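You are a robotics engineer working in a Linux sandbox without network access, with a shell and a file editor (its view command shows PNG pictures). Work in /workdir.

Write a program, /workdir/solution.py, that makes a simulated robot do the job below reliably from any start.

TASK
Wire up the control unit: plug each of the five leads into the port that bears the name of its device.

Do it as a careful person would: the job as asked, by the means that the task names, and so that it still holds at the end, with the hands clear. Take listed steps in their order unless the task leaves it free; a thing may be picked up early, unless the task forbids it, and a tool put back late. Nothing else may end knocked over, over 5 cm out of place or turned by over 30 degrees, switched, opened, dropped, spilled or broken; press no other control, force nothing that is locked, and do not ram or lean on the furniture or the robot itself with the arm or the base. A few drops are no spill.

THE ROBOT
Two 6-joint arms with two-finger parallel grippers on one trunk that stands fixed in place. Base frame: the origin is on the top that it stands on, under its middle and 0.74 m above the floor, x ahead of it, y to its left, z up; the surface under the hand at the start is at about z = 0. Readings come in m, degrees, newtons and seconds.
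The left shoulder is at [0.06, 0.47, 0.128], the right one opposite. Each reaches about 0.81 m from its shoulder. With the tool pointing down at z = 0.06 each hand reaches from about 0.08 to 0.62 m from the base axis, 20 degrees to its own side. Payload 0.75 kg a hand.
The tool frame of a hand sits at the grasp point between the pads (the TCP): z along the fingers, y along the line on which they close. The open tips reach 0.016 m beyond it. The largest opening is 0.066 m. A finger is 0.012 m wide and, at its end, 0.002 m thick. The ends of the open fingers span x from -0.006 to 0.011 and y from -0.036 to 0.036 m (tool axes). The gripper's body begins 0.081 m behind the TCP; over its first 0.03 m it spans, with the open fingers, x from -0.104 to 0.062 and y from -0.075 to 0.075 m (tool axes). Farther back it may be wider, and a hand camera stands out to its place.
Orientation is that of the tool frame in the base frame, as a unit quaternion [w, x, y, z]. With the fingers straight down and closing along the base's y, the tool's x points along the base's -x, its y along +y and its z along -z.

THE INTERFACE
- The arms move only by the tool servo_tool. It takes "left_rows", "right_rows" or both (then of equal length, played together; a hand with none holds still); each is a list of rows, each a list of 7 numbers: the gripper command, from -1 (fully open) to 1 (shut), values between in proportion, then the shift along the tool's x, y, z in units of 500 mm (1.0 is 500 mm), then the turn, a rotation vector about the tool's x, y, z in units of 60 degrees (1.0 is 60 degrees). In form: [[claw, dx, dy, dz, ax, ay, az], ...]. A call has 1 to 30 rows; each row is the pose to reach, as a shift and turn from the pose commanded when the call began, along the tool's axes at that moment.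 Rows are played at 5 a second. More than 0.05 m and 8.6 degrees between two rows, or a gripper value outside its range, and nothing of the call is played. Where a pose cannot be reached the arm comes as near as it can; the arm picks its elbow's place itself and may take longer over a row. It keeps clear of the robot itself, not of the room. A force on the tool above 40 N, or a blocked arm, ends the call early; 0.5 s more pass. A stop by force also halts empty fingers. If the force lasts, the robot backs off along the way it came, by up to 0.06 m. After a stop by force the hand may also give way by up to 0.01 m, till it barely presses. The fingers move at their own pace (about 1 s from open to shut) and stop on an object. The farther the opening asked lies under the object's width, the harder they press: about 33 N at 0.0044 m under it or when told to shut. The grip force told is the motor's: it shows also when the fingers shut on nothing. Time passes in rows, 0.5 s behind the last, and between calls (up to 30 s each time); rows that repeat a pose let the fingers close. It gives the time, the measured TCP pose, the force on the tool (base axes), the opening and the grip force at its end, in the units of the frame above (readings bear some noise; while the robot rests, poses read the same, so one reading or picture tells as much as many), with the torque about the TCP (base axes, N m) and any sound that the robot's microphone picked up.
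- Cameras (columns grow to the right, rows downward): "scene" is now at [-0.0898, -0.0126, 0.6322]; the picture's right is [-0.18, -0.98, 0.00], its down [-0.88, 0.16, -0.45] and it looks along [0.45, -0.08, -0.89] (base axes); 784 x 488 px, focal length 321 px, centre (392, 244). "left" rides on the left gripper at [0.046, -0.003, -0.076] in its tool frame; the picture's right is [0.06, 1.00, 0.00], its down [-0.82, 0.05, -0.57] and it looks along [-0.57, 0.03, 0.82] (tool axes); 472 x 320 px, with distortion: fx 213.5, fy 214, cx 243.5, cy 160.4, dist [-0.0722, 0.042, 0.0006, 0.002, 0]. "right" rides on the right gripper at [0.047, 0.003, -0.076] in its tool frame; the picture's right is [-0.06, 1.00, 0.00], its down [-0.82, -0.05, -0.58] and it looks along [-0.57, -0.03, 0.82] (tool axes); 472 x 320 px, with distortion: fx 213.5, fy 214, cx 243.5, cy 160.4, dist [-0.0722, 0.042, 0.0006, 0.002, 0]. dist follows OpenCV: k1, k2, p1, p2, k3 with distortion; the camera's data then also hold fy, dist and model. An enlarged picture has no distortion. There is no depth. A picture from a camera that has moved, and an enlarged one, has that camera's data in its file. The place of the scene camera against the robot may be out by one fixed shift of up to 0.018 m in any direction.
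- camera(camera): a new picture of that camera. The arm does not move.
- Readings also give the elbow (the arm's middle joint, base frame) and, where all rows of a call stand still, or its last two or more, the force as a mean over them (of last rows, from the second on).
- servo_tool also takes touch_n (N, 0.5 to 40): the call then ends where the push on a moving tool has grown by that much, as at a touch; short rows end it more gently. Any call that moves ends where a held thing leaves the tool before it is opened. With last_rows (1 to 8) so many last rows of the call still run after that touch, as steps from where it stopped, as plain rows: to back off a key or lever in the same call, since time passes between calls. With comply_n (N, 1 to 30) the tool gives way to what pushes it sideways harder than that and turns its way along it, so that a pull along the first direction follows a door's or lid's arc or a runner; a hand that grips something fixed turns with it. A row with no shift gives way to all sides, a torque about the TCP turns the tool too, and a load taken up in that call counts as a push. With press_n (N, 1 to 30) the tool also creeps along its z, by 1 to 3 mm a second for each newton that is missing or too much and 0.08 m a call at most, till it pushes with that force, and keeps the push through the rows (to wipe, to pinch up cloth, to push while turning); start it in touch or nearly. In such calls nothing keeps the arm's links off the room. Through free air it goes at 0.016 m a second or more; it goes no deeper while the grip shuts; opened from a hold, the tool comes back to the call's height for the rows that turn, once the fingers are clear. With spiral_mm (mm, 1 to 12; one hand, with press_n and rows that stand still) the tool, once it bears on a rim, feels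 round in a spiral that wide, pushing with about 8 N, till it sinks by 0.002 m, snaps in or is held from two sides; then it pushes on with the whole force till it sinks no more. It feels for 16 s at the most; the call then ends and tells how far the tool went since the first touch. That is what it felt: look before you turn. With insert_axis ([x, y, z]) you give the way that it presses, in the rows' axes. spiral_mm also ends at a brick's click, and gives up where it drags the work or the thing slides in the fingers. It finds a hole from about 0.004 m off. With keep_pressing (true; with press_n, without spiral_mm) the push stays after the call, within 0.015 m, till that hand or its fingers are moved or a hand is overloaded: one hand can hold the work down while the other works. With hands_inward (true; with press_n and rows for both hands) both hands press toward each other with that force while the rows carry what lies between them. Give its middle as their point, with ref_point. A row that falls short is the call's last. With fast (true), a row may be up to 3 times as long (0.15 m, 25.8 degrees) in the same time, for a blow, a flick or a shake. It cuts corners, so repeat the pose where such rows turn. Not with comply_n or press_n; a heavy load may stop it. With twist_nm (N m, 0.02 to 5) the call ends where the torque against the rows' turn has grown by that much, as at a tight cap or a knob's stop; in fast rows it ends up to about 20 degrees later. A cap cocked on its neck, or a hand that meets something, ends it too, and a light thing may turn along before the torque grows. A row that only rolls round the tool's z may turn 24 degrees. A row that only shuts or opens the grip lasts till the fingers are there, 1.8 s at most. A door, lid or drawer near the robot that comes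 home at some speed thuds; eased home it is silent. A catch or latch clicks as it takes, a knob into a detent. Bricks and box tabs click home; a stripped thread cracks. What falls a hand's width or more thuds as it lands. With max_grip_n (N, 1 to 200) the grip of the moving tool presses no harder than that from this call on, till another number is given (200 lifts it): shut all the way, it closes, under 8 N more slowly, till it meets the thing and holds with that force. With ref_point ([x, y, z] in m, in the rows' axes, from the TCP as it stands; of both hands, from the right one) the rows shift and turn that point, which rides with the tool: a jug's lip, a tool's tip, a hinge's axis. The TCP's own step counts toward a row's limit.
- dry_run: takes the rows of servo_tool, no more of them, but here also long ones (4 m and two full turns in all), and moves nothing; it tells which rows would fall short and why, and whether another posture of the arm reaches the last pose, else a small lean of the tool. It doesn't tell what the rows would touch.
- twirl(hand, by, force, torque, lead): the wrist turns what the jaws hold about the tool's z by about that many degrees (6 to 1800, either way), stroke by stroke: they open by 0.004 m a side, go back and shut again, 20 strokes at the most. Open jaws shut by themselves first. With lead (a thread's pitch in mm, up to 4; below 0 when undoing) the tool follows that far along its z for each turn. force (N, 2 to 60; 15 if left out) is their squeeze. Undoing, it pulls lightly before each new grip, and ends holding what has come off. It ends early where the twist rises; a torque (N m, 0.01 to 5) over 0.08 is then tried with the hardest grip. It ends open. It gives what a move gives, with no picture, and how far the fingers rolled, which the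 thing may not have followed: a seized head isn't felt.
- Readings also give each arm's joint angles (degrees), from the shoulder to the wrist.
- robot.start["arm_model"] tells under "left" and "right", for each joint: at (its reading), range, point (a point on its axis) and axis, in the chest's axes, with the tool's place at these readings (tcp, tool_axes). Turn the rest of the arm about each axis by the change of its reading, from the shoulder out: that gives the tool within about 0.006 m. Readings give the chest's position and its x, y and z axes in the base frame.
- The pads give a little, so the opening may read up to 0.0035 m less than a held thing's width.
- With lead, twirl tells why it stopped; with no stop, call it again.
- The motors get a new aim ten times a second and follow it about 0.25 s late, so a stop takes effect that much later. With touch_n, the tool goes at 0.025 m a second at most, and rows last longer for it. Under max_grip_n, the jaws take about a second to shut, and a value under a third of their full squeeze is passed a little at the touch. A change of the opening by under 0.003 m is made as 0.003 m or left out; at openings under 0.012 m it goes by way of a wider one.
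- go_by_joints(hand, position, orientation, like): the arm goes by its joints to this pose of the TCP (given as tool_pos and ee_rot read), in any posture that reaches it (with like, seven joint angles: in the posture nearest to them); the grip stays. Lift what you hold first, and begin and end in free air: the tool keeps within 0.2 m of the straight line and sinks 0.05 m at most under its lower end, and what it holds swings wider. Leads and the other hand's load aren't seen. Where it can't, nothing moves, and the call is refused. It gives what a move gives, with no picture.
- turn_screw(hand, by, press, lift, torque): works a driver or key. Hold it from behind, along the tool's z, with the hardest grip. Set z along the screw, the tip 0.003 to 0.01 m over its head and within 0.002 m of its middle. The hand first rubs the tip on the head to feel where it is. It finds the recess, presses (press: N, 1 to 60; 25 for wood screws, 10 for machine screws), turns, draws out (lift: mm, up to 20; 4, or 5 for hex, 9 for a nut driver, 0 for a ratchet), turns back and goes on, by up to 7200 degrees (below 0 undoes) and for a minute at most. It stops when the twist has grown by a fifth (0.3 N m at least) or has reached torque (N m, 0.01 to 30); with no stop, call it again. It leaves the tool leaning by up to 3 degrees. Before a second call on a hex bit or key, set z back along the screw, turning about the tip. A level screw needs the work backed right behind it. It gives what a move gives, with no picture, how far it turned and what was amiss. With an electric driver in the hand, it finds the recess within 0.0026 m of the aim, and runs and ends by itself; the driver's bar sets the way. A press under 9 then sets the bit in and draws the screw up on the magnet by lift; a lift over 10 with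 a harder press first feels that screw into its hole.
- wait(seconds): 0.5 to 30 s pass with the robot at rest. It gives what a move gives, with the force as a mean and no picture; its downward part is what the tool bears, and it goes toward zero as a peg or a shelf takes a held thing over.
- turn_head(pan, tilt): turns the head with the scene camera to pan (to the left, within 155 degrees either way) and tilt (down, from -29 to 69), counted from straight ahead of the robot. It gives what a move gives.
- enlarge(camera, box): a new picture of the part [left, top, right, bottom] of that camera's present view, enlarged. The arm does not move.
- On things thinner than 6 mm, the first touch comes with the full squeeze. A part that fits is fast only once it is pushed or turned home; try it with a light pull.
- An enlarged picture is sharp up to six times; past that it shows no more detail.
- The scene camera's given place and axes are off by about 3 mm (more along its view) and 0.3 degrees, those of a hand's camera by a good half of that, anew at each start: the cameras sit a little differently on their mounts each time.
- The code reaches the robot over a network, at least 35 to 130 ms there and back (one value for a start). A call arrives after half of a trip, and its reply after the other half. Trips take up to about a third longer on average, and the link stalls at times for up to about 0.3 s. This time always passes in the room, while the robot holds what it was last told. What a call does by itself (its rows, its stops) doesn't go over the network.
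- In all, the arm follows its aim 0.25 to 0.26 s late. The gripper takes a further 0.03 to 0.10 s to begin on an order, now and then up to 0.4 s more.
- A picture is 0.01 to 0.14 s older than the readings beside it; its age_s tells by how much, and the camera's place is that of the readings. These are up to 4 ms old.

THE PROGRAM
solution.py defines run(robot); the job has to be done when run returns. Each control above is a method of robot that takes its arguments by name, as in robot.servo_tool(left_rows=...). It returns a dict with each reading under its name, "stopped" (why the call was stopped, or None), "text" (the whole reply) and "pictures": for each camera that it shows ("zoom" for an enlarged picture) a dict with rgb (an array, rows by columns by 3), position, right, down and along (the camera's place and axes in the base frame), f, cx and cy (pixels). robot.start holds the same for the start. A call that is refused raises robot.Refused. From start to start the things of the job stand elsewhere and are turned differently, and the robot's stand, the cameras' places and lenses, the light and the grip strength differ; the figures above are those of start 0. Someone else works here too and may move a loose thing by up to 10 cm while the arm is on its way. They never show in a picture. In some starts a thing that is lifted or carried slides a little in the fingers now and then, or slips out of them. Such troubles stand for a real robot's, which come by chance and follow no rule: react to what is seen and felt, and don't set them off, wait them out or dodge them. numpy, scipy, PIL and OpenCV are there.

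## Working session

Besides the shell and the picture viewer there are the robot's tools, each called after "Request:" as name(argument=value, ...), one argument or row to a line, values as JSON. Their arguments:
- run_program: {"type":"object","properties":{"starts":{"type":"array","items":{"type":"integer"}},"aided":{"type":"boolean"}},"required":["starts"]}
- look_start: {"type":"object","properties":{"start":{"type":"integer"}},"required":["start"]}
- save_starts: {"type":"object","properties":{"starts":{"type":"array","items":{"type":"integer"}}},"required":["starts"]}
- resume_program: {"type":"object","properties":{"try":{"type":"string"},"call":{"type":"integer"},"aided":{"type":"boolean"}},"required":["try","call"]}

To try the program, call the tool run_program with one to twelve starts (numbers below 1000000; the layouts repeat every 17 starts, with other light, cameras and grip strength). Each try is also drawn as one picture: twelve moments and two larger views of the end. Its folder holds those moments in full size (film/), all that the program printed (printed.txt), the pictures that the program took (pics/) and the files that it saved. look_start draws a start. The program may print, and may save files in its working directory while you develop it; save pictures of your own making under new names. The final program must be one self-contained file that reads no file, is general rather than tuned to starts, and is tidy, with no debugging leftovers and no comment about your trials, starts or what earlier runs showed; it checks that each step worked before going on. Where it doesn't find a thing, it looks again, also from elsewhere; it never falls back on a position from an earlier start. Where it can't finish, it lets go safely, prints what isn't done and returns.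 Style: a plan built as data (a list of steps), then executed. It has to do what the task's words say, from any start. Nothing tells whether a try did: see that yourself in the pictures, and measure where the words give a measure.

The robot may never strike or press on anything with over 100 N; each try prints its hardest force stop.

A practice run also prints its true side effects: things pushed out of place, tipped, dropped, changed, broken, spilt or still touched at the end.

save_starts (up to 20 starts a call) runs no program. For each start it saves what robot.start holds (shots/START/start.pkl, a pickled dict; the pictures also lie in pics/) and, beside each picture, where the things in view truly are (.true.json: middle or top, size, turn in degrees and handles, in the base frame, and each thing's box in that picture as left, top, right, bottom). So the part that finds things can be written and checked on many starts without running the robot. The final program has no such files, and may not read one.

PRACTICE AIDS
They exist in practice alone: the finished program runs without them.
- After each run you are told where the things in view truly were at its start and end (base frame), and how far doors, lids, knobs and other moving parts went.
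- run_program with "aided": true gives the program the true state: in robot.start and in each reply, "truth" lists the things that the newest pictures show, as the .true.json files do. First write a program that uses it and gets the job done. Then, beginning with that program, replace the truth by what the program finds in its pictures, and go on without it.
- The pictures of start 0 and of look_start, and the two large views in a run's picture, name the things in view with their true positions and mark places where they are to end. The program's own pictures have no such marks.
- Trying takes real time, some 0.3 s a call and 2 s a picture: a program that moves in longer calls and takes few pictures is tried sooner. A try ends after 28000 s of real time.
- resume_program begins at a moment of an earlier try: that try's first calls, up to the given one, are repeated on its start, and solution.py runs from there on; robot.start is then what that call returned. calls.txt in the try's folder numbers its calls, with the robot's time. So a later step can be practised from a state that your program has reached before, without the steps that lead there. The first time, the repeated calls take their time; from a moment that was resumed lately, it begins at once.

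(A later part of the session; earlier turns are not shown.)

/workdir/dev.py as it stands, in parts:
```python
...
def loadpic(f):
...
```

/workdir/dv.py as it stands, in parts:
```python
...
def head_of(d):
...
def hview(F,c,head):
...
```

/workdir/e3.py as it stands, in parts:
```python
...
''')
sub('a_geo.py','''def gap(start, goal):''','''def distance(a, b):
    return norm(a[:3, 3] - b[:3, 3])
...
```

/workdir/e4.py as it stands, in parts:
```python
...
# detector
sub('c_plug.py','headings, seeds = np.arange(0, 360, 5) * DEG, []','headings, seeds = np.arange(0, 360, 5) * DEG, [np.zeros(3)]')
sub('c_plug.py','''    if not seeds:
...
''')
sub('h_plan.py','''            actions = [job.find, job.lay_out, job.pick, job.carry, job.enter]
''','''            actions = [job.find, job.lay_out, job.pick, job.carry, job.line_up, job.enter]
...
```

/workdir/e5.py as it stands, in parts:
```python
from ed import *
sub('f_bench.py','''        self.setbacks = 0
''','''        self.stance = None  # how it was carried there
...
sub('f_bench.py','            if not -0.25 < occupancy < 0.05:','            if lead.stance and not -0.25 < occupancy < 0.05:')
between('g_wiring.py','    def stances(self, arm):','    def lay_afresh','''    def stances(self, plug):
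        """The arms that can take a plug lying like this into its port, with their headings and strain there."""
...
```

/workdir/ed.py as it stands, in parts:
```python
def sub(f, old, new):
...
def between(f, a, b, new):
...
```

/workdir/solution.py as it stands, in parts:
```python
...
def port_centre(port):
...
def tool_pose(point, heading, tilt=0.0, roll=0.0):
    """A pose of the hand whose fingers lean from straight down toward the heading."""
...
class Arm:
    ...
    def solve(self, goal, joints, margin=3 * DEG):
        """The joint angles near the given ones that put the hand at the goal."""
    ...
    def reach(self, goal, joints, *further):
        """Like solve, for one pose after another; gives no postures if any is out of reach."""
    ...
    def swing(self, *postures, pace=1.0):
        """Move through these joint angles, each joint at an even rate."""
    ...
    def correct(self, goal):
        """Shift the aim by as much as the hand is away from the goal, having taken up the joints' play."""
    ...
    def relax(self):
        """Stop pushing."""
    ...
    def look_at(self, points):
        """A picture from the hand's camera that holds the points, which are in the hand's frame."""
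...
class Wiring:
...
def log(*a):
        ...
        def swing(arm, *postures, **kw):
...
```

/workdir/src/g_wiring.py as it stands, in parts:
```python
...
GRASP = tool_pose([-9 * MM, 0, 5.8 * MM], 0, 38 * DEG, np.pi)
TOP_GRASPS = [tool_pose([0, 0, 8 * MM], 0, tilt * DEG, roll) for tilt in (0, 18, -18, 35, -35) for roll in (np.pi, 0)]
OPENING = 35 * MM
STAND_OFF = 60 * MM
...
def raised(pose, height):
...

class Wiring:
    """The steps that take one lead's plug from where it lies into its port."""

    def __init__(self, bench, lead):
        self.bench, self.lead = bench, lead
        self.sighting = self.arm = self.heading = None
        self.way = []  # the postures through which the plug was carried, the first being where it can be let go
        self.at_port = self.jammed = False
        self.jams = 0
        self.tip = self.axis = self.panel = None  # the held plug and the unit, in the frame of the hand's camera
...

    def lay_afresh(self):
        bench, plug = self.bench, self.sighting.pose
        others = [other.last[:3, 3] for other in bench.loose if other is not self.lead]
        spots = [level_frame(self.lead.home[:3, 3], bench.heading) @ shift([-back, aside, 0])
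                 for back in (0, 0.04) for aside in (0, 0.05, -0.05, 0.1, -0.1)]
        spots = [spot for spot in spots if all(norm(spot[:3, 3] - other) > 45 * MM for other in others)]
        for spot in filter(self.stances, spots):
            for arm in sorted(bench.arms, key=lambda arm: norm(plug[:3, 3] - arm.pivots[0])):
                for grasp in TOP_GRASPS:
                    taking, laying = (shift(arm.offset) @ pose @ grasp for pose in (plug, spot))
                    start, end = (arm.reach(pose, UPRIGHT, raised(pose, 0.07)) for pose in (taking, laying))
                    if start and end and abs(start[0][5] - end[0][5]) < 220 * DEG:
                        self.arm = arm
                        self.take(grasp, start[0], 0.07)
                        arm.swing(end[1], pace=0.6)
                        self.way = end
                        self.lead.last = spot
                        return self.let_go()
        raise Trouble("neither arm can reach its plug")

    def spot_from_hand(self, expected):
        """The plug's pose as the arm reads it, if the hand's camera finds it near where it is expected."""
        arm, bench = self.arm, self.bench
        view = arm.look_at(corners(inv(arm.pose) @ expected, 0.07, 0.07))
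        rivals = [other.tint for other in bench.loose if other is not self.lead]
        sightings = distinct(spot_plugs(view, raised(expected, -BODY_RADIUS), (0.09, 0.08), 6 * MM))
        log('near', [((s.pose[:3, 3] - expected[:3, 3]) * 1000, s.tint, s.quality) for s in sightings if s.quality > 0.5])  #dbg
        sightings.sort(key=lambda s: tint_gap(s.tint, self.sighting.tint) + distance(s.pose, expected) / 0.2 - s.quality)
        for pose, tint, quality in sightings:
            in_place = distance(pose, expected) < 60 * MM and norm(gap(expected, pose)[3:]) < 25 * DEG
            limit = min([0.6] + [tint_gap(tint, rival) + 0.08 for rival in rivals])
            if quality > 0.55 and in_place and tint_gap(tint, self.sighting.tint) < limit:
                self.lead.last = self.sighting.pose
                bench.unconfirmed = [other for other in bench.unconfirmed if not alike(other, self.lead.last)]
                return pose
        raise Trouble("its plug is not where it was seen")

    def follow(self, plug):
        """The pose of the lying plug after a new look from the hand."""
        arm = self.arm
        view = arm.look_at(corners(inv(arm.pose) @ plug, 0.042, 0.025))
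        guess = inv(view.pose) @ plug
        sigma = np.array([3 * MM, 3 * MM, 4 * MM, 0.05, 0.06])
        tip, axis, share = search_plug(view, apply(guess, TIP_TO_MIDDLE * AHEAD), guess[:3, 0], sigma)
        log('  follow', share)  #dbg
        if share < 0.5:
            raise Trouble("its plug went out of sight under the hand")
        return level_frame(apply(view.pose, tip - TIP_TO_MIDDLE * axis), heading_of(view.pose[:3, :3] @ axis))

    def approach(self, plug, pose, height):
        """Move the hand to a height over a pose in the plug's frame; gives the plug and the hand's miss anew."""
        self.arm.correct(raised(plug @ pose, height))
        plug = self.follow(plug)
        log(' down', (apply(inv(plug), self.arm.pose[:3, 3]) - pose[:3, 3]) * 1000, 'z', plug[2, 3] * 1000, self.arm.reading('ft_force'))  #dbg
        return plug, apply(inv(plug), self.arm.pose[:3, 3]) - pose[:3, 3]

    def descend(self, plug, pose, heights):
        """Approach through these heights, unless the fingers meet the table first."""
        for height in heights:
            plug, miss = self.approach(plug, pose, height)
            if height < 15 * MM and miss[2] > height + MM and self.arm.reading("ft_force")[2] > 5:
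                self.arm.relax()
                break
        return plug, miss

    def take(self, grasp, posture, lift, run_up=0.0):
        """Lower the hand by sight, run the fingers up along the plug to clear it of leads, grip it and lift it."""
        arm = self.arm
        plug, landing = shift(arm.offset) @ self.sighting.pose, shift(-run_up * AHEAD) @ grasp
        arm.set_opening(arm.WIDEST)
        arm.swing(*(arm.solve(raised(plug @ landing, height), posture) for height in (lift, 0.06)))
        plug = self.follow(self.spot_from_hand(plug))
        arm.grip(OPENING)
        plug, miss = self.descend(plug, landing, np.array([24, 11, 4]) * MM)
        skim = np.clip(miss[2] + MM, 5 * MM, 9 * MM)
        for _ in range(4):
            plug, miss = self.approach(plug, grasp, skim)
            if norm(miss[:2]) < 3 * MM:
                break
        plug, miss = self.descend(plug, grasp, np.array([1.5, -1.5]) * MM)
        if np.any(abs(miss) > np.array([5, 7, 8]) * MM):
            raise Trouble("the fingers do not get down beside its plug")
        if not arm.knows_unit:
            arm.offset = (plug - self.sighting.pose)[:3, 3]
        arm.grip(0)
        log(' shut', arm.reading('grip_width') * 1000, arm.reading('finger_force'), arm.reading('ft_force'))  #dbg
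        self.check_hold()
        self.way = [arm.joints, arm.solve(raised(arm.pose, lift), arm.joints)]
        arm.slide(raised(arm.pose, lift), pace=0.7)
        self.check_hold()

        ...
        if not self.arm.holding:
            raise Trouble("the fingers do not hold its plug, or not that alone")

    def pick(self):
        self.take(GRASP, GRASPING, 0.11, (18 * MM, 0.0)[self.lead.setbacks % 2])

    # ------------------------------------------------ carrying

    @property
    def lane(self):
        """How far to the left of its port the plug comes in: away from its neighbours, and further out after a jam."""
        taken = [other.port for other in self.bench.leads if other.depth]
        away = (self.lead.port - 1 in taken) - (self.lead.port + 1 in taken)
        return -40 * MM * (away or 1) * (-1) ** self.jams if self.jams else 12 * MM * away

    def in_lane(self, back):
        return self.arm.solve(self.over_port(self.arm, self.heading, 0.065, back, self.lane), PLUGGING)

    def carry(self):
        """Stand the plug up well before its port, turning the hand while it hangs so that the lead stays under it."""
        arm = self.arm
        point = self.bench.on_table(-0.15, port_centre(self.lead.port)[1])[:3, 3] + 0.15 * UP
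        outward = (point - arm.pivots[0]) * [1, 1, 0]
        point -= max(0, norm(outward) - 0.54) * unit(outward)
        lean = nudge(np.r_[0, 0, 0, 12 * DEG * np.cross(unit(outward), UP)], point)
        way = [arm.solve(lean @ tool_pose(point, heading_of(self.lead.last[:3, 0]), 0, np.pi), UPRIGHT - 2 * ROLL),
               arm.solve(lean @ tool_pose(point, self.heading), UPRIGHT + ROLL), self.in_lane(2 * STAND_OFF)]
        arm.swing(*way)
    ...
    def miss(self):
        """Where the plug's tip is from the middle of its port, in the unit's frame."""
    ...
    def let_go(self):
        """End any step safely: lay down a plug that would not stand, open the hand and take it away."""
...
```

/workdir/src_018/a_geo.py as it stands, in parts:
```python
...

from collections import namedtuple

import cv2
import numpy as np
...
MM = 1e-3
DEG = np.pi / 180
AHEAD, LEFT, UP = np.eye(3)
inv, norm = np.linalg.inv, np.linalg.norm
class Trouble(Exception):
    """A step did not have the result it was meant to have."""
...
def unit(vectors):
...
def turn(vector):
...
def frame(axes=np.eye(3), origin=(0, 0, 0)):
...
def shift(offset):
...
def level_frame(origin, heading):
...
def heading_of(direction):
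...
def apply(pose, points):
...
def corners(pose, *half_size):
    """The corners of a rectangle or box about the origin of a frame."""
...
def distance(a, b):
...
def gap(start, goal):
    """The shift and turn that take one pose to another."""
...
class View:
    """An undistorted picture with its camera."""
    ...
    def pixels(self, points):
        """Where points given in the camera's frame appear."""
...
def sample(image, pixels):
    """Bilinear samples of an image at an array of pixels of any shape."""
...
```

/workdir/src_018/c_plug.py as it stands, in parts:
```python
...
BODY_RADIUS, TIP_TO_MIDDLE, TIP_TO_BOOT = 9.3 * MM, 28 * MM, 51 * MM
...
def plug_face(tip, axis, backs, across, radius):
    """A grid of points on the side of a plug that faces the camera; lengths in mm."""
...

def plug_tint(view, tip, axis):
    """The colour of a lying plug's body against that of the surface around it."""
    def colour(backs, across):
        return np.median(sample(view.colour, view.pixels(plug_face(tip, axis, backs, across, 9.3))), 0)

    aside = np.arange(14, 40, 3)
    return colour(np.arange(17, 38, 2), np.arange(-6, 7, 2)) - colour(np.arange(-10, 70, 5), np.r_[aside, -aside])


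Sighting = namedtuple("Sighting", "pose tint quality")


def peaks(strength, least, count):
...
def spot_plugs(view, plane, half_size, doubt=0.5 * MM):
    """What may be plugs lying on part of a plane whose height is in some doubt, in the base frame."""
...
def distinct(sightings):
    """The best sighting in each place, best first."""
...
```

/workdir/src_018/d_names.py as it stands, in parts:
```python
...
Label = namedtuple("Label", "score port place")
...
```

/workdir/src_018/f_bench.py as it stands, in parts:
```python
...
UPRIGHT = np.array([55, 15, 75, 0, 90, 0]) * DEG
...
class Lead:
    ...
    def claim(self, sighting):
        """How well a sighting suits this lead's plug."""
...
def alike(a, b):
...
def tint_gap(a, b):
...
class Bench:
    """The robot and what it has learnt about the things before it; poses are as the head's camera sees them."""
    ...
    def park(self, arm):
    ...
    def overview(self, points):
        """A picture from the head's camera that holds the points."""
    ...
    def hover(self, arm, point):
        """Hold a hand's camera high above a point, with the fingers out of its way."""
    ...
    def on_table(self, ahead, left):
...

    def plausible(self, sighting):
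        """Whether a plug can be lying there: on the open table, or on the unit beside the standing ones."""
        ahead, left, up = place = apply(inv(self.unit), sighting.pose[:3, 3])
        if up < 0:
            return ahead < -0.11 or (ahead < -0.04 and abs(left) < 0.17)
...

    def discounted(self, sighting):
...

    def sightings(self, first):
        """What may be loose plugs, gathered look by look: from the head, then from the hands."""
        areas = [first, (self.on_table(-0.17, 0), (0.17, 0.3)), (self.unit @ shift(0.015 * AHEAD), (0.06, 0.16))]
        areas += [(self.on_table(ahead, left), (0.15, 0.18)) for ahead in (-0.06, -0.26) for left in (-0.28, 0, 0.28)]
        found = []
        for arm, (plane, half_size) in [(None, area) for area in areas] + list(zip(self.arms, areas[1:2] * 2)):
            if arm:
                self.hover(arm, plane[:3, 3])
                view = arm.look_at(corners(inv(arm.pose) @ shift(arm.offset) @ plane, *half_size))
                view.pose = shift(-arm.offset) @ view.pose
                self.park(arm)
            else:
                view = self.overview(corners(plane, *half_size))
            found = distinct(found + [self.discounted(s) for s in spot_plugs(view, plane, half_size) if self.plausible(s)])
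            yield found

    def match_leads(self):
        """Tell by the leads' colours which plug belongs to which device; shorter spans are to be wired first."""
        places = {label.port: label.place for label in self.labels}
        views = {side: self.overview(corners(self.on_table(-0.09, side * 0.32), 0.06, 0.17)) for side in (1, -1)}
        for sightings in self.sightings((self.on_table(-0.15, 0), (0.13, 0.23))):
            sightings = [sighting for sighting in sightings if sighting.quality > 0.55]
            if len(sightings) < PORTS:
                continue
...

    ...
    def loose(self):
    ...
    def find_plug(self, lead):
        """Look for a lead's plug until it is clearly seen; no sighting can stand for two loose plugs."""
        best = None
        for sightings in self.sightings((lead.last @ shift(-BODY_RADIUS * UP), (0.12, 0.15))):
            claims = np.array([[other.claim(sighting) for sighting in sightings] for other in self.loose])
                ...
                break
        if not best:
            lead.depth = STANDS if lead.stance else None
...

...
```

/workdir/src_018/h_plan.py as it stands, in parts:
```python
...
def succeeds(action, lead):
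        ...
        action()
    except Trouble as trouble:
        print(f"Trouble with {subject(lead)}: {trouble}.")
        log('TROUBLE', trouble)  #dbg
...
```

View /workdir/view/a.png

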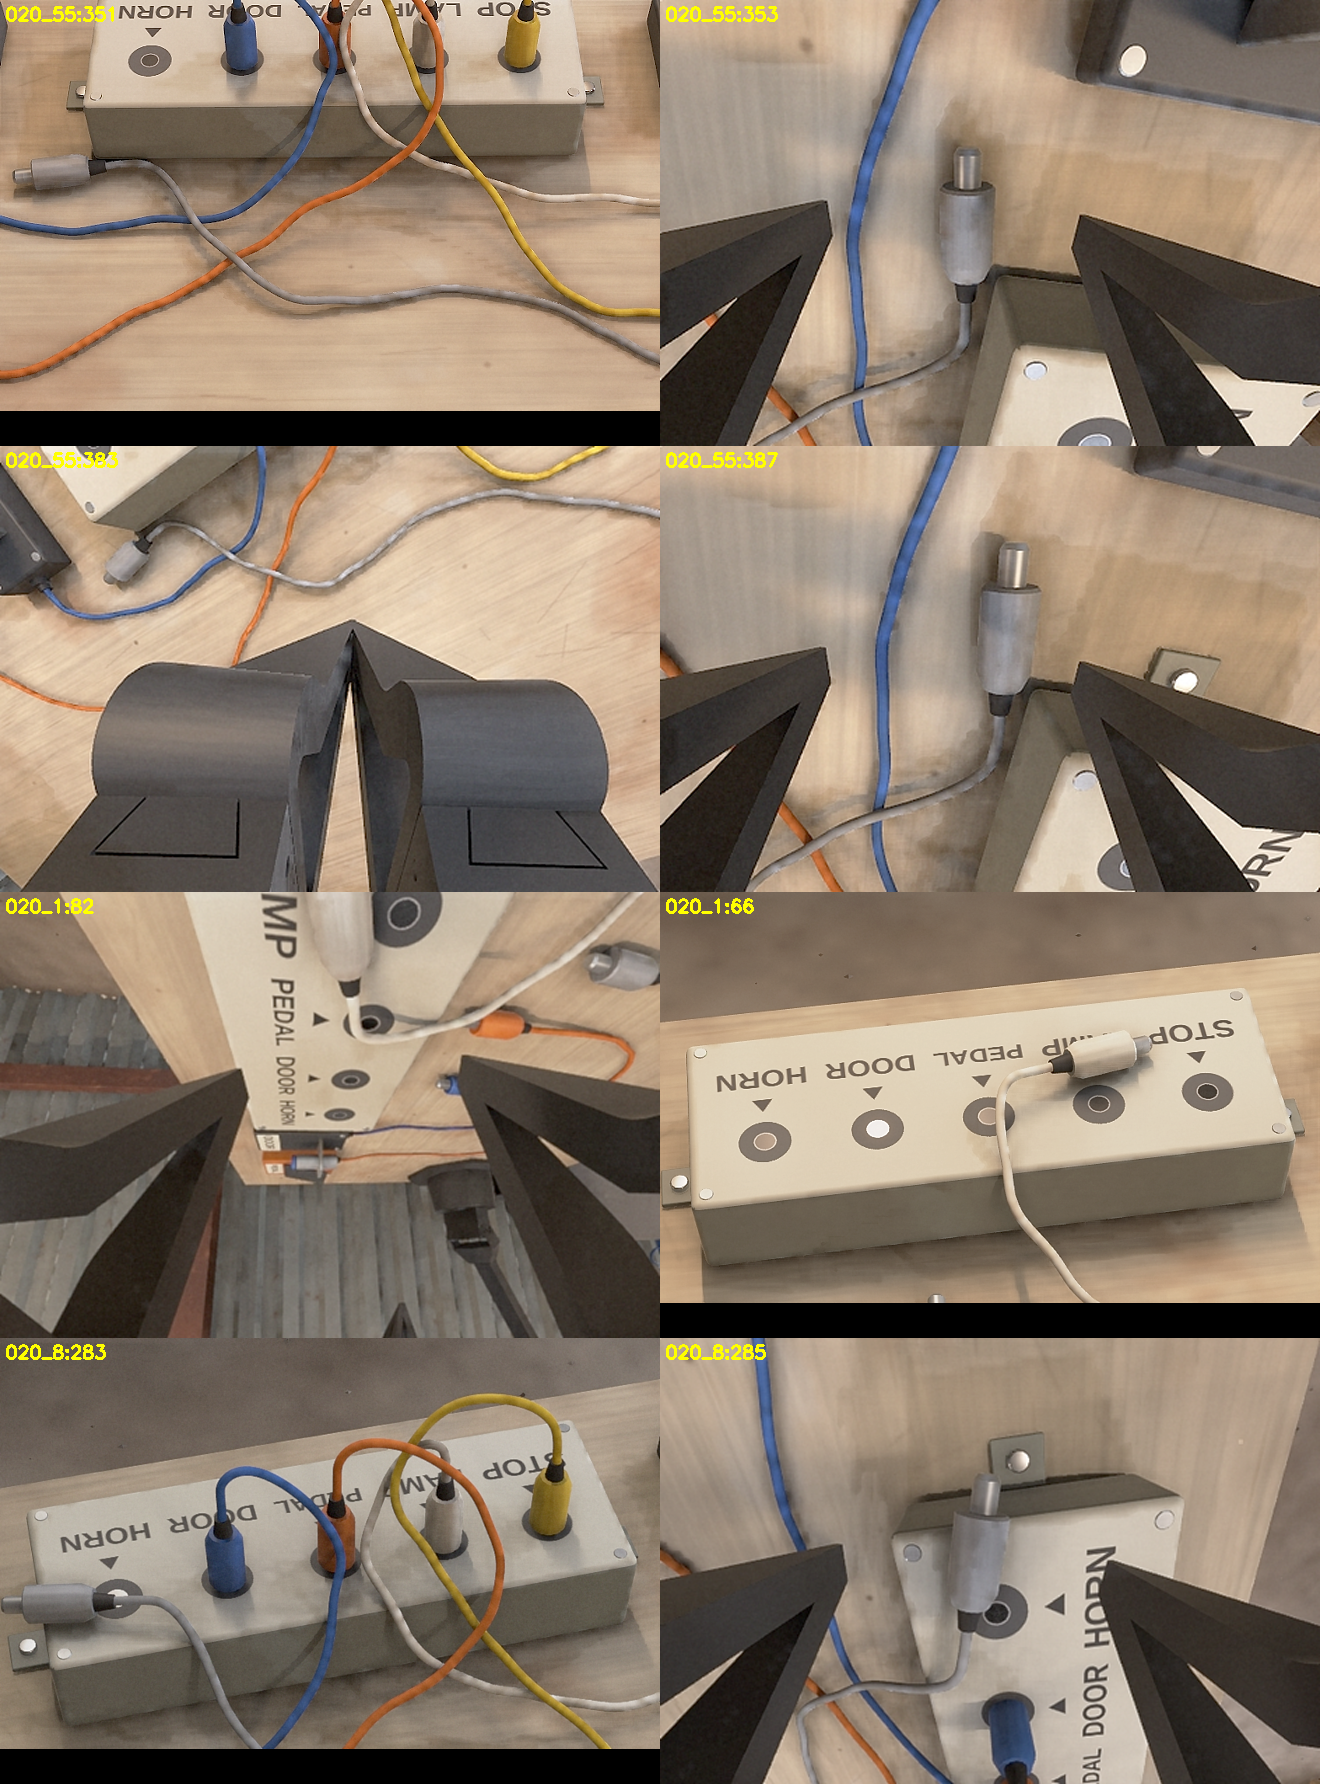

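```bash
cd /workdir && cat > /tmp/e.py <<'E'
from ed import *
sub('g_wiring.py', '''TOP_GRASPS = [tool_pose([0, 0, 8 * MM], 0, tilt * DEG, roll) for tilt in (0, 18, -18, 35, -35) for roll in (np.pi, 0)]
''', '''TOP_GRASPS = [frame(turn(lean * DEG * AHEAD)) @ tool_pose([0, 0, 8 * MM], heading, tilt * DEG, np.pi)
              for lean in (0, 10, -10, 19, -19) for tilt in (0, 18, 35) for heading in (0, np.pi)]
''')
sub('g_wiring.py', '''class Wiring:
''', '''def short_of(grasp, height):
    """A grasp drawn back from the plug, square to the plug's axis."""
    return shift(-height * unit(grasp[:3, 2] * [0, 1, 1])) @ grasp


def clearance(hand, points):
    """How far the half-open hand, which widens from its fingertips on, keeps from the points."""
    x, y, z = apply(inv(hand), points).T
    back = 16 * MM - z
    half_x = np.where(back < 95 * MM, 10 * MM + 0.3 * back, 105 * MM)
    half_y = OPENING / 2 + 2 * MM + 0.42 * np.minimum(back, 0.14)
    return np.max([-back, abs(x) - half_x, abs(y) - half_y], 0).min()


class Wiring:
''')
between('g_wiring.py', '''    def lay_afresh(self):''', '''    def follow(self, plug):''', '''    def lay_afresh(self):
        """Move the plug to a free spot on the open table, by a grasp that keeps clear of what stands near it."""
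        bench, plug = self.bench, self.sighting.pose
        others = [other.last for other in bench.loose if other is not self.lead]
        spots = [level_frame(self.lead.home[:3, 3], bench.heading) @ shift([-back, aside, 0])
                 for back in (0, 0.04) for aside in (0, 0.05, -0.05, 0.1, -0.1)]
        spots = [spot for spot in spots if all(distance(spot, other) > 45 * MM for other in others)]
        rooms = [(min(clearance(plug @ grasp, bench.obstacles), 5 * MM), grasp) for grasp in TOP_GRASPS]
        grasps = [grasp for room, grasp in sorted(rooms, key=lambda pair: -pair[0]) if room > -3 * MM]
        arms = sorted(bench.arms, key=lambda arm: norm(plug[:3, 3] - arm.pivots[0]))
        for grasp, spot, arm in product(grasps, filter(self.stances, spots), arms):
            taking, laying = (shift(arm.offset) @ pose @ grasp for pose in (plug, spot))
            start = arm.reach(taking, UPRIGHT, raised(taking, 0.07))
            end = start and arm.reach(laying, UPRIGHT, raised(laying, 0.07))
            if end and abs(start[0][5] - end[0][5]) < 220 * DEG:
                log('afresh', arm.side, [(k, room * 1000) for k, (room, g) in enumerate(rooms) if g is grasp], apply(inv(bench.unit), plug[:3, 3]) * 1000, start[0] / DEG, end[0] / DEG)  #dbg
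                self.arm = arm
                self.take(grasp, start[0], 0.07)
                arm.swing(end[1], pace=0.6)
                self.way, self.lead.last = end, spot
                return self.let_go()
        raise Trouble("neither hand can get at its plug")

    def spot_from_hand(self, expected):
        """The plug's pose as the arm reads it, if the hand's camera finds it near where it is expected."""
        arm, bench, wanted = self.arm, self.bench, self.sighting
        view = arm.look_at(corners(inv(arm.pose) @ expected, 0.07, 0.07))
        rivals = [other.tint for other in bench.loose if other is not self.lead]
        for height in (0, 9 * MM, -9 * MM):
            sightings = distinct(spot_plugs(view, raised(expected, height - BODY_RADIUS), (0.09, 0.08), 6 * MM))
            log('near', [((s.pose[:3, 3] - expected[:3, 3]) * 1000, s.tint, s.quality) for s in sightings if s.quality > 0.5])  #dbg
            sightings.sort(key=lambda s: tint_gap(s.tint, wanted.tint) + distance(s.pose, expected) / 0.2 - s.quality)
            for pose, tint, quality in sightings:
                in_place = distance(pose, expected) < 60 * MM and norm(gap(expected, pose)[3:]) < 25 * DEG
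                limit = min([0.6] + [tint_gap(tint, rival) + 0.08 for rival in rivals])
                if quality > 0.59 and in_place and tint_gap(tint, wanted.tint) < limit:
                    self.lead.last = wanted.pose
                    bench.unconfirmed = [other for other in bench.unconfirmed if not alike(other, wanted.pose)]
                    return pose
        raise Trouble("its plug is not where it was seen")

''')
sub('g_wiring.py', "self.arm.correct(raised(plug @ pose, height))", "self.arm.correct(plug @ short_of(pose, height))")
sub('g_wiring.py', '''                self.arm.relax()
                break
        return plug, miss
''', '''                self.arm.relax()
                break
        if miss[2] > 11 * MM:
            raise Trouble("something keeps the hand off its plug")
        return plug, miss
''')
sub('g_wiring.py', "arm.solve(raised(plug @ landing, height), posture)", "arm.solve(plug @ short_of(landing, height), posture)")
sub('a_geo.py', "from collections import namedtuple\n", "from collections import namedtuple\nfrom itertools import product\n")
sub('f_bench.py', '''    def plausible(self, sighting):''', '''    @property
    def obstacles(self):
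        """Points on the unit, on the plugs that stand in it and on the devices."""
        def block(base, *spans):
            return base + MM * np.array(list(product(*(np.linspace(a, b, (b - a) // 8 + 2) for a, b in spans))))

        parts = [block(0, (-33, 65), (-147, 147), (-12, -6))]
        parts += [block(port_centre(lead.port), (-8, 8), (-8, 8), (0, 45)) for lead in self.leads if lead.depth]
        parts += [block(label.place, (-100, 10), (-40, 40), (-25, 20)) for label in self.labels]
        return apply(self.unit, np.vstack(parts))

    def plausible(self, sighting):''')
between('f_bench.py', '''    def sightings(self, first):''', '''    def match_leads(self):''', '''    def sightings(self, first):
        """What may be loose plugs, look by look: ever more of them from the head, then what each hand sees."""
        def spotted(view, plane, half_size):
            return [self.discounted(s) for s in spot_plugs(view, plane, half_size) if self.plausible(s)]

        table = self.on_table(-0.17, 0), (0.17, 0.3)
        areas = [first, table, (self.unit @ shift(0.015 * AHEAD), (0.06, 0.16))]
        areas += [(self.on_table(ahead, left), (0.15, 0.18)) for ahead in (-0.06, -0.26) for left in (-0.28, 0, 0.28)]
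        found = []
        for plane, half_size in areas:
            found = distinct(found + spotted(self.overview(corners(plane, *half_size)), plane, half_size))
            yield found
        plane, half_size = table
        for arm in self.arms:
            self.hover(arm, plane[:3, 3])
            view = arm.look_at(corners(inv(arm.pose) @ shift(arm.offset) @ plane, *half_size))
            view.pose = shift(-arm.offset) @ view.pose
            self.park(arm)
            yield distinct(spotted(view, plane, half_size))

''')
between('f_bench.py', '''        best = None
        for sightings in self.sightings((lead.last''', '''        if not best:''', '''        best, least = None, 0.42
        for sightings in self.sightings((lead.last @ shift(-BODY_RADIUS * UP), (0.12, 0.15))):
            claims = np.array([[other.claim(sighting) for sighting in sightings] for other in self.loose])
            for row, column in zip(*linear_sum_assignment(np.maximum(claims, 0.42), maximize=True)):
                if self.loose[row] is lead and claims[row, column] > least:
                    best, least = sightings[column], claims[row, column]
            if least > 0.6:
                break
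''')
between('c_plug.py', '''def plug_tint(''', '''Sighting = ''', '''def plug_tint(view, tip, axis):
    """The colour of a lying plug's body against that of the surface around it, dark things there left out."""
    def colours(backs, across):
        return sample(view.colour, view.pixels(plug_face(tip, axis, backs, across, 9.3)))

    aside = np.arange(14, 40, 3)
    around = colours(np.arange(-10, 70, 5), np.r_[aside, -aside])
    around = around[around.mean(1) > np.percentile(around.mean(1), 75) - 0.4]
    return np.median(colours(np.arange(17, 38, 2), np.arange(-6, 7, 2)), 0) - np.median(around, 0)


''')
sub('h_plan.py', "    except Trouble as trouble:\n", "    except (Trouble, np.linalg.LinAlgError) as trouble:\n")
E
cat ed.py; PYTHONPATH=. python3 /tmp/e.py && ./build.sh && grep -n "def follow\|def match_leads\|if not best\|^Sighting" solution.py
```

```text
def sub(f, old, new):
    f='/workdir/src/'+f; s=open(f).read(); assert s.count(old)==1,(f,old,s.count(old)); open(f,'w').write(s.replace(old,new))
def between(f, a, b, new):
    f='/workdir/src/'+f; s=open(f).read(); i=s.index(a); j=s.index(b,i) if b else len(s); open(f,'w').write(s[:i]+new+s[j:])
1543 solution.py
465:Sighting = namedtuple("Sighting", "pose tint quality")
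958:    def match_leads(self):
991:        if not best:
1138:    def follow(self, plug):
```

```bash
cd /workdir && cat > t46.py <<'E'
from dv import *
exec(open('src/f_bench.py').read()+open('src/g_wiring.py').read())
for s,c,ports,ch in (('5',367,[0,1,2,3],369),('0',126,[1],128),('55',351,[0,1,2,3],353),('1',66,[],None),('8',283,[0,1,2,3],285)):
    d='runs/020_start'+s; head,panel,F,L=head_of(d)
    b=Bench.__new__(Bench); b.head,b.panel=head,panel
    b.labels=[Label(1,0,np.array([.064,y,0])) for y in(.368,.249,-.24,-.33,-.42)]
    class Ld: pass
    b.leads=[]
    for p in ports: l=Ld(); l.port=p; l.depth=.012; b.leads.append(l)
    c=min(F,key=lambda k:abs(k-c)); v=hview(F,c,head)
    pl,hs=((b.unit @ shift(0.015 * AHEAD), (0.06, 0.16)) if s in '18' else (b.on_table(-.12,0.05),(.12,.2)))
    ss=[x for x in distinct(spot_plugs(v,pl,hs)) if b.plausible(x) and x.quality>.6]
    for x in ss: print(s,apply(inv(b.unit),x.pose[:3,3])*1000,(heading_of(x.pose[:3,0])-b.heading)/DEG,x.tint,x.quality)
    x=max(ss,key=lambda x:apply(inv(b.unit),x.pose[:3,3])[0])
    print(np.array([clearance(x.pose@g,b.obstacles)*1000 for g in TOP_GRASPS]).reshape(5,6).round(0))
    if ch:
        v=View(loadpic(F[min(F,key=lambda k:abs(k-ch))]))
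        off=[l for l in L if l.startswith(' offset')][1]; import re; off=np.fromstring(re.findall(r'\[([^\]]*)\]',off)[1],sep=' ')*MM
        e=shift(off)@x.pose
        for h in (0,9,-9): print('  ',h,[((y.pose-e)[:3,3]*1000,round(norm(gap(e,y.pose)[3:])/DEG),y.tint,round(y.quality,2)) for y in distinct(spot_plugs(v,raised(e,h*MM-BODY_RADIUS),(.09,.08),6*MM))[:2]])
E
python3 t46.py
```

```text
5 [-63.89 162.75 -40.7 ] 102.22984243945459 [-0.19 -0.07  0.13] 0.7763825983714319
[[ -1.  -1. -26. -12. -48. -19.]
 [ -2.  -2. -27. -26. -60. -33.]
 [  1.   1. -20.  -2. -35.  -5.]
 [ -6.  -6. -28. -39. -64. -46.]
 [  4.   4.  -9.   8. -30.   5.]]
   0 [(array([-2.34,  5.  , -7.89]), 1, array([-0.22, -0.1 ,  0.09], dtype=float32), np.float64(0.79)), (array([-32.99, -60.39,   3.83]), 94, array([0.1 , 0.09, 0.04], dtype=float32), np.float64(0.46))]
   9 [(array([-4.49,  4.09,  7.51]), 3, array([-0.24, -0.13,  0.06], dtype=float32), np.float64(0.54)), (array([33.87, -2.78,  6.  ]), 81, array([-0.61, -0.56, -0.51], dtype=float32), np.float64(0.43))]
   -9 [(array([-2.33,  4.98, -7.84]), 1, array([-0.22, -0.1 ,  0.09], dtype=float32), np.float64(0.79)), (array([-35.91, -66.07,  -4.79]), 95, array([0.1 , 0.07, 0.01], dtype=float32), np.float64(0.46))]
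0 [-109.09   -2.88  -40.83] 159.39846183379194 [1.37 1.33 1.27] 0.6232721109323686
[[ 33.  33. -24.  43. -59.  48.]
 [ 28.  28. -23.  40. -57.  48.]
 [  9.   9. -24.  46. -59.  49.]
 [ 21.  21. -22.  35. -48.  47.]
 [ 11.  11. -23.  48. -57.  49.]]
   0 [(array([36.23, 97.7 ,  4.39]), 44, array([-1.1 , -0.78, -0.21], dtype=float32), np.float64(0.51)), (array([-20.02, -56.05,  -4.05]), 82, array([0.72, 0.64, 0.19], dtype=float32), np.float64(0.49))]
   9 [(array([26.65, 50.75, 14.11]), 134, array([-0.09, -0.1 , -0.13], dtype=float32), np.float64(0.45)), (array([-43.85,  57.86,   6.3 ]), 56, array([-0.11, -0.12, -0.05], dtype=float32), np.float64(0.44))]
   -9 [(array([-17.46, -36.9 , -10.96]), 80, array([0.66, 0.46, 0.28], dtype=float32), np.float64(0.47)), (array([-50.72,  52.26, -10.92]), 123, array([-0.17, -0.16, -0.07], dtype=float32), np.float64(0.45))]
55 [-53.51 167.45 -40.87] 97.8833703617705 [-0.26 -0.13  0.07] 0.7477551379891922
[[  0.   0. -26. -29. -49. -39.]
 [ -1.  -1. -27. -42. -63. -50.]
 [  1.   1. -23. -10. -36. -26.]
 [ -4.  -4. -27. -46. -64. -60.]
 [  2.   2. -11.  -6. -28. -16.]]
   0 [(array([  7.35, -64.41,  -3.97]), 152, array([-0.6 , -0.54, -0.54], dtype=float32), np.float64(0.58)), (array([ -1.36, -17.16,   1.42]), 169, array([-0.25, -0.13,  0.04], dtype=float32), np.float64(0.58))]
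   9 [(array([ 0.03, -9.86, 11.36]), 4, array([-0.29, -0.15,  0.03], dtype=float32), np.float64(0.69)), (array([  4.44, -51.15,  10.77]), 152, array([-0.56, -0.49, -0.48], dtype=float32), np.float64(0.47))]
   -9 [(array([  6.14, -23.19,  -9.21]), 5, array([-0.2 , -0.07,  0.12], dtype=float32), np.float64(0.5)), (array([ 31.03, -40.51,  -9.92]), 101, array([-0.72, -0.73, -0.73], dtype=float32), np.float64(0.49))]
1 [ 24.64 -61.2    9.46] -79.88284448971726 [-0.11 -0.13 -0.14] 0.7251861658649621
[[  7.   7.   5.   5.   4.   4.]
 [  4.   4.   3.   3.   3.  -4.]
 [  4.   4.   2.   3.   1.   3.]
 [  2.   2.   1.   0.   1. -11.]
 [  2.   2.   2.   2.   1.   1.]]
8 [ -4.5  140.94   9.36] 78.67828282512593 [-0.49 -0.45 -0.4 ] 0.7238103365137637
[[  7.   7.   4.   4. -16.   3.]
 [  4.   4.   3.   3. -20. -10.]
 [  5.   5.   2.   3. -12.  -8.]
 [  2.   2.   2.   1. -47. -18.]
 [  2.   2.   0.  -0.  -8. -18.]]
   0 [(array([-0.47, -7.59, 12.69]), 4, array([-0.48, -0.41, -0.28], dtype=float32), np.float64(0.71)), (array([ 33.79, -39.92,  -1.58]), 100, array([0.08, 0.08, 0.07], dtype=float32), np.float64(0.56))]
   9 [(array([-0.48, -7.5 , 12.91]), 4, array([-0.48, -0.41, -0.29], dtype=float32), np.float64(0.71)), (array([-13.44, -47.56,   4.27]), 8, array([ 0.  ,  0.03, -0.02], dtype=float32), np.float64(0.53))]
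   -9 [(array([ 80.38, -88.8 , -11.99]), 136, array([0.05, 0.06, 0.06], dtype=float32), np.float64(0.54)), (array([  0.7 , -62.43, -14.  ]), 146, array([-0.19, -0.19, -0.17], dtype=float32), np.float64(0.5))]
```

```bash
cd /workdir && cat faults.py >> solution.py && rm -rf runs/017_*/pics runs/018_*/pics
```

```text
(no output)
```

Request:
run_program(
  starts=[0,1,5,7,9,10],
)

```text
start 0: the program ran to its end; ended at 448 s after 390 calls; force stops 0; side effects: none; picture: runs/021_start0/film.png
truly, at the start (base frame, m): grey lead middle [0.231, -0.268, 0.003]; grey plug middle [0.302, -0.026, 0.009], turned 107.0 degrees; yellow lead middle [0.255, -0.252, 0.004]; yellow plug middle [0.302, -0.094, 0.01], turned 107.0 degrees; white lead middle [0.317, -0.214, 0.004]; white plug middle [0.382, -0.156, 0.01], turned 98.0 degrees; blue lead middle [0.201, 0.181, 0.004]; blue plug middle [0.256, 0.104, 0.01], turned 108.0 degrees; orange lead middle [0.143, 0.211, 0.003]; orange plug middle [0.273, 0.045, 0.009], turned 101.0 degrees; spare stop button middle [0.524, -0.293, 0.05], slid to 0.0 (shut 0.0, open 0.008); spare pedal middle [0.381, 0.392, 0.036], turned to -0.0 degrees (shut 0.0, open 11.0)
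truly, at the end (base frame, m): grey lead middle [0.35, -0.172, 0.025]; grey plug middle [0.416, 0.136, 0.066], turned -72.0 degrees; yellow lead middle [0.399, -0.133, 0.046]; yellow plug middle [0.463, -0.083, 0.066], turned -60.0 degrees; white lead middle [0.407, -0.083, 0.038]; white plug middle [0.451, -0.028, 0.066], turned -57.0 degrees; blue lead middle [0.364, 0.113, 0.038]; blue plug middle [0.427, 0.081, 0.066], turned -98.0 degrees; orange lead middle [0.319, 0.127, 0.029]; orange plug middle [0.439, 0.026, 0.066], turned -92.0 degrees; spare pedal middle [0.381, 0.392, 0.036], turned to -0.0 degrees (shut 0.0, open 11.0); spare stop button middle [0.524, -0.293, 0.05], slid to 0.0 (shut 0.0, open 0.008)
truly, parts that move: spare stop button slides from 0 (shut) to 8 (open) mm: 0 at the start, 0 to 0 on the way, 0 at the end; spare pedal turns from 0 (shut) to 11 (open) degrees: -0 at the start, -0 to -0 on the way, -0 at the end
practice drop 3 4
Trouble with the lead for port 4 from the right: the fingers do not hold its plug, or not that alone.
practice drop in carry 4
Trouble with the lead for port 5 from the right: practice drop.

start 1: the program ran to its end; ended at 570 s after 482 calls; force stops 0; side effects: none; picture: runs/021_start1/film.png
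truly, at the start (base frame, m): grey lead middle [0.223, -0.261, 0.003]; grey plug middle [0.298, -0.018, 0.009], turned 92.0 degrees; yellow lead middle [0.249, -0.242, 0.004]; yellow plug middle [0.299, -0.085, 0.009], turned 95.0 degrees; white lead middle [0.289, -0.21, 0.004]; white plug middle [0.306, -0.122, 0.01], turned 100.0 degrees; blue lead middle [0.231, 0.193, 0.004]; blue plug middle [0.306, 0.124, 0.01], turned 93.0 degrees; orange lead middle [0.186, 0.221, 0.004]; orange plug middle [0.339, 0.041, 0.009], turned 95.0 degrees; spare stop button middle [0.516, -0.305, 0.05], slid to 0.0 (shut 0.0, open 0.008); spare pedal middle [0.413, 0.387, 0.036], turned to -0.0 degrees (shut 0.0, open 11.0)
truly, at the end (base frame, m): grey lead middle [0.346, -0.177, 0.024]; grey plug middle [0.432, 0.129, 0.066], turned -93.0 degrees; yellow lead middle [0.401, -0.141, 0.047]; yellow plug middle [0.467, -0.092, 0.066], turned -70.0 degrees; white lead middle [0.414, -0.088, 0.04]; white plug middle [0.458, -0.037, 0.066], turned -63.0 degrees; blue lead middle [0.38, 0.109, 0.038]; blue plug middle [0.441, 0.074, 0.066], turned -72.0 degrees; orange lead middle [0.331, 0.127, 0.028]; orange plug middle [0.45, 0.018, 0.066], turned -93.0 degrees; spare pedal middle [0.413, 0.387, 0.036], turned to -0.0 degrees (shut 0.0, open 11.0); spare stop button middle [0.516, -0.305, 0.05], slid to 0.0 (shut 0.0, open 0.008)
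truly, parts that move: spare stop button slides from 0 (shut) to 8 (open) mm: 0 at the start, 0 to 0 on the way, 0 at the end; spare pedal turns from 0 (shut) to 11 (open) degrees: -0 at the start, -0 to -0 on the way, -0 at the end
practice drop 1 9
Trouble with the lead for port 2 from the right: its plug cannot be made out in the fingers.
Trouble with the lead for port 2 from the right: the right arm was stopped: stopped in row 3 (right hand): the held thing left the tool; the commanded pose is now the measured one.
practice drop 4 7
Trouble with the lead for port 5 from the right: the fingers do not hold its plug, or not that alone.

start 5: the program ran to its end; ended at 952 s after 590 calls; force stops 0; side effects: none; picture: runs/021_start5/film.png
truly, at the start (base frame, m): grey lead middle [0.249, -0.264, 0.003]; grey plug middle [0.345, -0.041, 0.009], turned 90.0 degrees; yellow lead middle [0.281, -0.247, 0.004]; yellow plug middle [0.352, -0.094, 0.009], turned 96.0 degrees; white lead middle [0.324, -0.223, 0.004]; white plug middle [0.356, -0.145, 0.01], turned 93.0 degrees; blue lead middle [0.288, 0.204, 0.004]; blue plug middle [0.328, 0.129, 0.01], turned 89.0 degrees; orange lead middle [0.258, 0.23, 0.003]; orange plug middle [0.396, 0.089, 0.009], turned 97.0 degrees; spare stop button middle [0.538, -0.334, 0.05], slid to 0.0 (shut 0.0, open 0.008); spare pedal middle [0.502, 0.365, 0.036], turned to -0.0 degrees (shut 0.0, open 11.0)
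truly, at the end (base frame, m): grey lead middle [0.377, -0.173, 0.008]; grey plug middle [0.442, 0.173, 0.009], turned -167.0 degrees; yellow lead middle [0.451, -0.171, 0.043]; yellow plug middle [0.51, -0.118, 0.066], turned -105.0 degrees; white lead middle [0.447, -0.114, 0.042]; white plug middle [0.506, -0.062, 0.066], turned -67.0 degrees; blue lead middle [0.446, 0.089, 0.039]; blue plug middle [0.501, 0.05, 0.066], turned -88.0 degrees; orange lead middle [0.422, 0.095, 0.031]; orange plug middle [0.504, -0.006, 0.066], turned -102.0 degrees; spare pedal middle [0.502, 0.365, 0.036], turned to -0.0 degrees (shut 0.0, open 11.0); spare stop button middle [0.538, -0.334, 0.05], slid to 0.0 (shut 0.0, open 0.008)
truly, parts that move: spare stop button slides from 0 (shut) to 8 (open) mm: 0 at the start, 0 to 0 on the way, 0 at the end; spare pedal turns from 0 (shut) to 11 (open) degrees: -0 at the start, -0 to -0 on the way, -0 at the end
practice drop in carry 1
Trouble with the lead for port 2 from the right: practice drop.
Trouble with the lead for port 2 from the right: something keeps the hand off its plug.
Trouble with the lead for port 2 from the right: something keeps the hand off its plug.
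practice drop 3 2
Trouble with the lead for port 4 from the right: the fingers do not hold its plug, or not that alone.
practice drop 4 5
Trouble with the lead for port 5 from the right: the fingers do not hold its plug, or not that alone.
Trouble with the lead for port 5 from the right: its plug is not where it was seen.
Trouble with the lead for port 5 from the right: its plug is not where it was seen.
Trouble with the lead for port 2 from the right: its plug does not go home.
Trouble with the lead for port 5 from the right: its plug is not where it was seen.
Trouble with the lead for port 5 from the right: its plug is not where it was seen.
Trouble with the lead for port 5 from the right: its plug is not where it was seen.
Trouble with the lead for port 5 from the right: its plug is not where it was seen.
Not done: the lead for port 5 from the right is not plugged in.

start 7: the program ran to its end; ended at 354 s after 305 calls; force stops 0; side effects: none; picture: runs/021_start7/film.png
truly, at the start (base frame, m): grey lead middle [0.229, -0.265, 0.003]; grey plug middle [0.302, 0.014, 0.009], turned 109.0 degrees; yellow lead middle [0.246, -0.245, 0.004]; yellow plug middle [0.285, -0.079, 0.01], turned 96.0 degrees; white lead middle [0.294, -0.212, 0.004]; white plug middle [0.327, -0.123, 0.01], turned 107.0 degrees; blue lead middle [0.21, 0.186, 0.004]; blue plug middle [0.291, 0.132, 0.01], turned 103.0 degrees; orange lead middle [0.136, 0.216, 0.003]; orange plug middle [0.263, 0.089, 0.009], turned 103.0 degrees; spare stop button middle [0.516, -0.298, 0.05], slid to 0.0 (shut 0.0, open 0.008); spare pedal middle [0.378, 0.388, 0.036], turned to -0.0 degrees (shut 0.0, open 11.0)
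truly, at the end (base frame, m): grey lead middle [0.344, -0.181, 0.03]; grey plug middle [0.411, 0.131, 0.066], turned -60.0 degrees; yellow lead middle [0.389, -0.141, 0.045]; yellow plug middle [0.456, -0.088, 0.066], turned -63.0 degrees; white lead middle [0.402, -0.087, 0.039]; white plug middle [0.445, -0.033, 0.067], turned -60.0 degrees; blue lead middle [0.36, 0.108, 0.038]; blue plug middle [0.423, 0.077, 0.066], turned -88.0 degrees; orange lead middle [0.317, 0.119, 0.031]; orange plug middle [0.434, 0.022, 0.066], turned -100.0 degrees; spare pedal middle [0.378, 0.388, 0.036], turned to -0.0 degrees (shut 0.0, open 11.0); spare stop button middle [0.516, -0.298, 0.05], slid to 0.0 (shut 0.0, open 0.008)
truly, parts that move: spare stop button slides from 0 (shut) to 8 (open) mm: 0 at the start, 0 to 0 on the way, 0 at the end; spare pedal turns from 0 (shut) to 11 (open) degrees: -0 at the start, -0 to -0 on the way, -0 at the end

start 9: the program ran to its end; ended at 588 s after 490 calls; force stops 0; side effects: none; picture: runs/021_start9/film.png
truly, at the start (base frame, m): grey lead middle [0.23, -0.283, 0.003]; grey plug middle [0.308, -0.048, 0.009], turned 98.0 degrees; yellow lead middle [0.278, -0.264, 0.004]; yellow plug middle [0.363, -0.11, 0.01], turned 103.0 degrees; white lead middle [0.32, -0.247, 0.004]; white plug middle [0.371, -0.178, 0.01], turned 101.0 degrees; blue lead middle [0.266, 0.172, 0.004]; blue plug middle [0.329, 0.095, 0.01], turned 93.0 degrees; orange lead middle [0.223, 0.198, 0.004]; orange plug middle [0.357, 0.01, 0.009], turned 98.0 degrees; spare stop button middle [0.527, -0.341, 0.05], slid to 0.0 (shut 0.0, open 0.008); spare pedal middle [0.461, 0.356, 0.036], turned to -0.0 degrees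 (shut 0.0, open 11.0)
truly, at the end (base frame, m): grey lead middle [0.387, -0.145, 0.028]; grey plug middle [0.467, 0.097, 0.066], turned -30.0 degrees; yellow lead middle [0.406, -0.174, 0.051]; yellow plug middle [0.489, -0.126, 0.066], turned -67.0 degrees; white lead middle [0.436, -0.118, 0.041]; white plug middle [0.484, -0.07, 0.066], turned -65.0 degrees; blue lead middle [0.416, 0.079, 0.039]; blue plug middle [0.473, 0.042, 0.066], turned -106.0 degrees; orange lead middle [0.338, 0.182, 0.026]; orange plug middle [0.478, -0.014, 0.067], turned -62.0 degrees; spare pedal middle [0.461, 0.356, 0.036], turned to -0.0 degrees (shut 0.0, open 11.0); spare stop button middle [0.527, -0.341, 0.05], slid to 0.0 (shut 0.0, open 0.008)
truly, parts that move: spare stop button slides from 0 (shut) to 8 (open) mm: 0 at the start, 0 to 0 on the way, 0 at the end; spare pedal turns from 0 (shut) to 11 (open) degrees: -0 at the start, -0 to -0 on the way, -0 at the end
practice drop 3 3
Trouble with the lead for port 4 from the right: the fingers do not hold its plug, or not that alone.
practice drop 4 7
Trouble with the lead for port 5 from the right: the fingers do not hold its plug, or not that alone.
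Trouble with the lead for port 5 from the right: a pose is out of the left arm's reach.

start 10: the program ran to its end; ended at 465 s after 400 calls; force stops 0; side effects: none; picture: runs/021_start10/film.png
truly, at the start (base frame, m): grey lead middle [0.274, -0.294, 0.003]; grey plug middle [0.354, -0.017, 0.009], turned 98.0 degrees; yellow lead middle [0.318, -0.276, 0.004]; yellow plug middle [0.407, -0.112, 0.01], turned 97.0 degrees; white lead middle [0.342, -0.247, 0.004]; white plug middle [0.37, -0.161, 0.01], turned 98.0 degrees; blue lead middle [0.296, 0.139, 0.004]; blue plug middle [0.38, 0.066, 0.01], turned 100.0 degrees; orange lead middle [0.236, 0.188, 0.004]; orange plug middle [0.384, 0.026, 0.009], turned 92.0 degrees; spare stop button middle [0.563, -0.348, 0.05], slid to 0.0 (shut 0.0, open 0.008); spare pedal middle [0.471, 0.346, 0.036], turned to -0.0 degrees (shut 0.0, open 11.0)
truly, at the end (base frame, m): grey lead middle [0.4, -0.221, 0.034]; grey plug middle [0.486, 0.088, 0.066], turned -65.0 degrees; yellow lead middle [0.428, -0.191, 0.041]; yellow plug middle [0.517, -0.134, 0.066], turned -64.0 degrees; white lead middle [0.462, -0.129, 0.039]; white plug middle [0.509, -0.078, 0.066], turned -60.0 degrees; blue lead middle [0.433, 0.069, 0.038]; blue plug middle [0.494, 0.032, 0.066], turned -102.0 degrees; orange lead middle [0.354, 0.163, 0.029]; orange plug middle [0.501, -0.023, 0.067], turned -102.0 degrees; spare pedal middle [0.471, 0.346, 0.036], turned to -0.0 degrees (shut 0.0, open 11.0); spare stop button middle [0.563, -0.348, 0.05], slid to 0.0 (shut 0.0, open 0.008)
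truly, parts that move: spare stop button slides from 0 (shut) to 8 (open) mm: 0 at the start, 0 to 0 on the way, 0 at the end; spare pedal turns from 0 (shut) to 11 (open) degrees: -0 at the start, -0 to -0 on the way, -0 at the end
practice drop in carry 3
Trouble with the lead for port 4 from the right: practice drop.
practice drop in carry 0
Trouble with the lead for port 1 from the right: practice drop.
```

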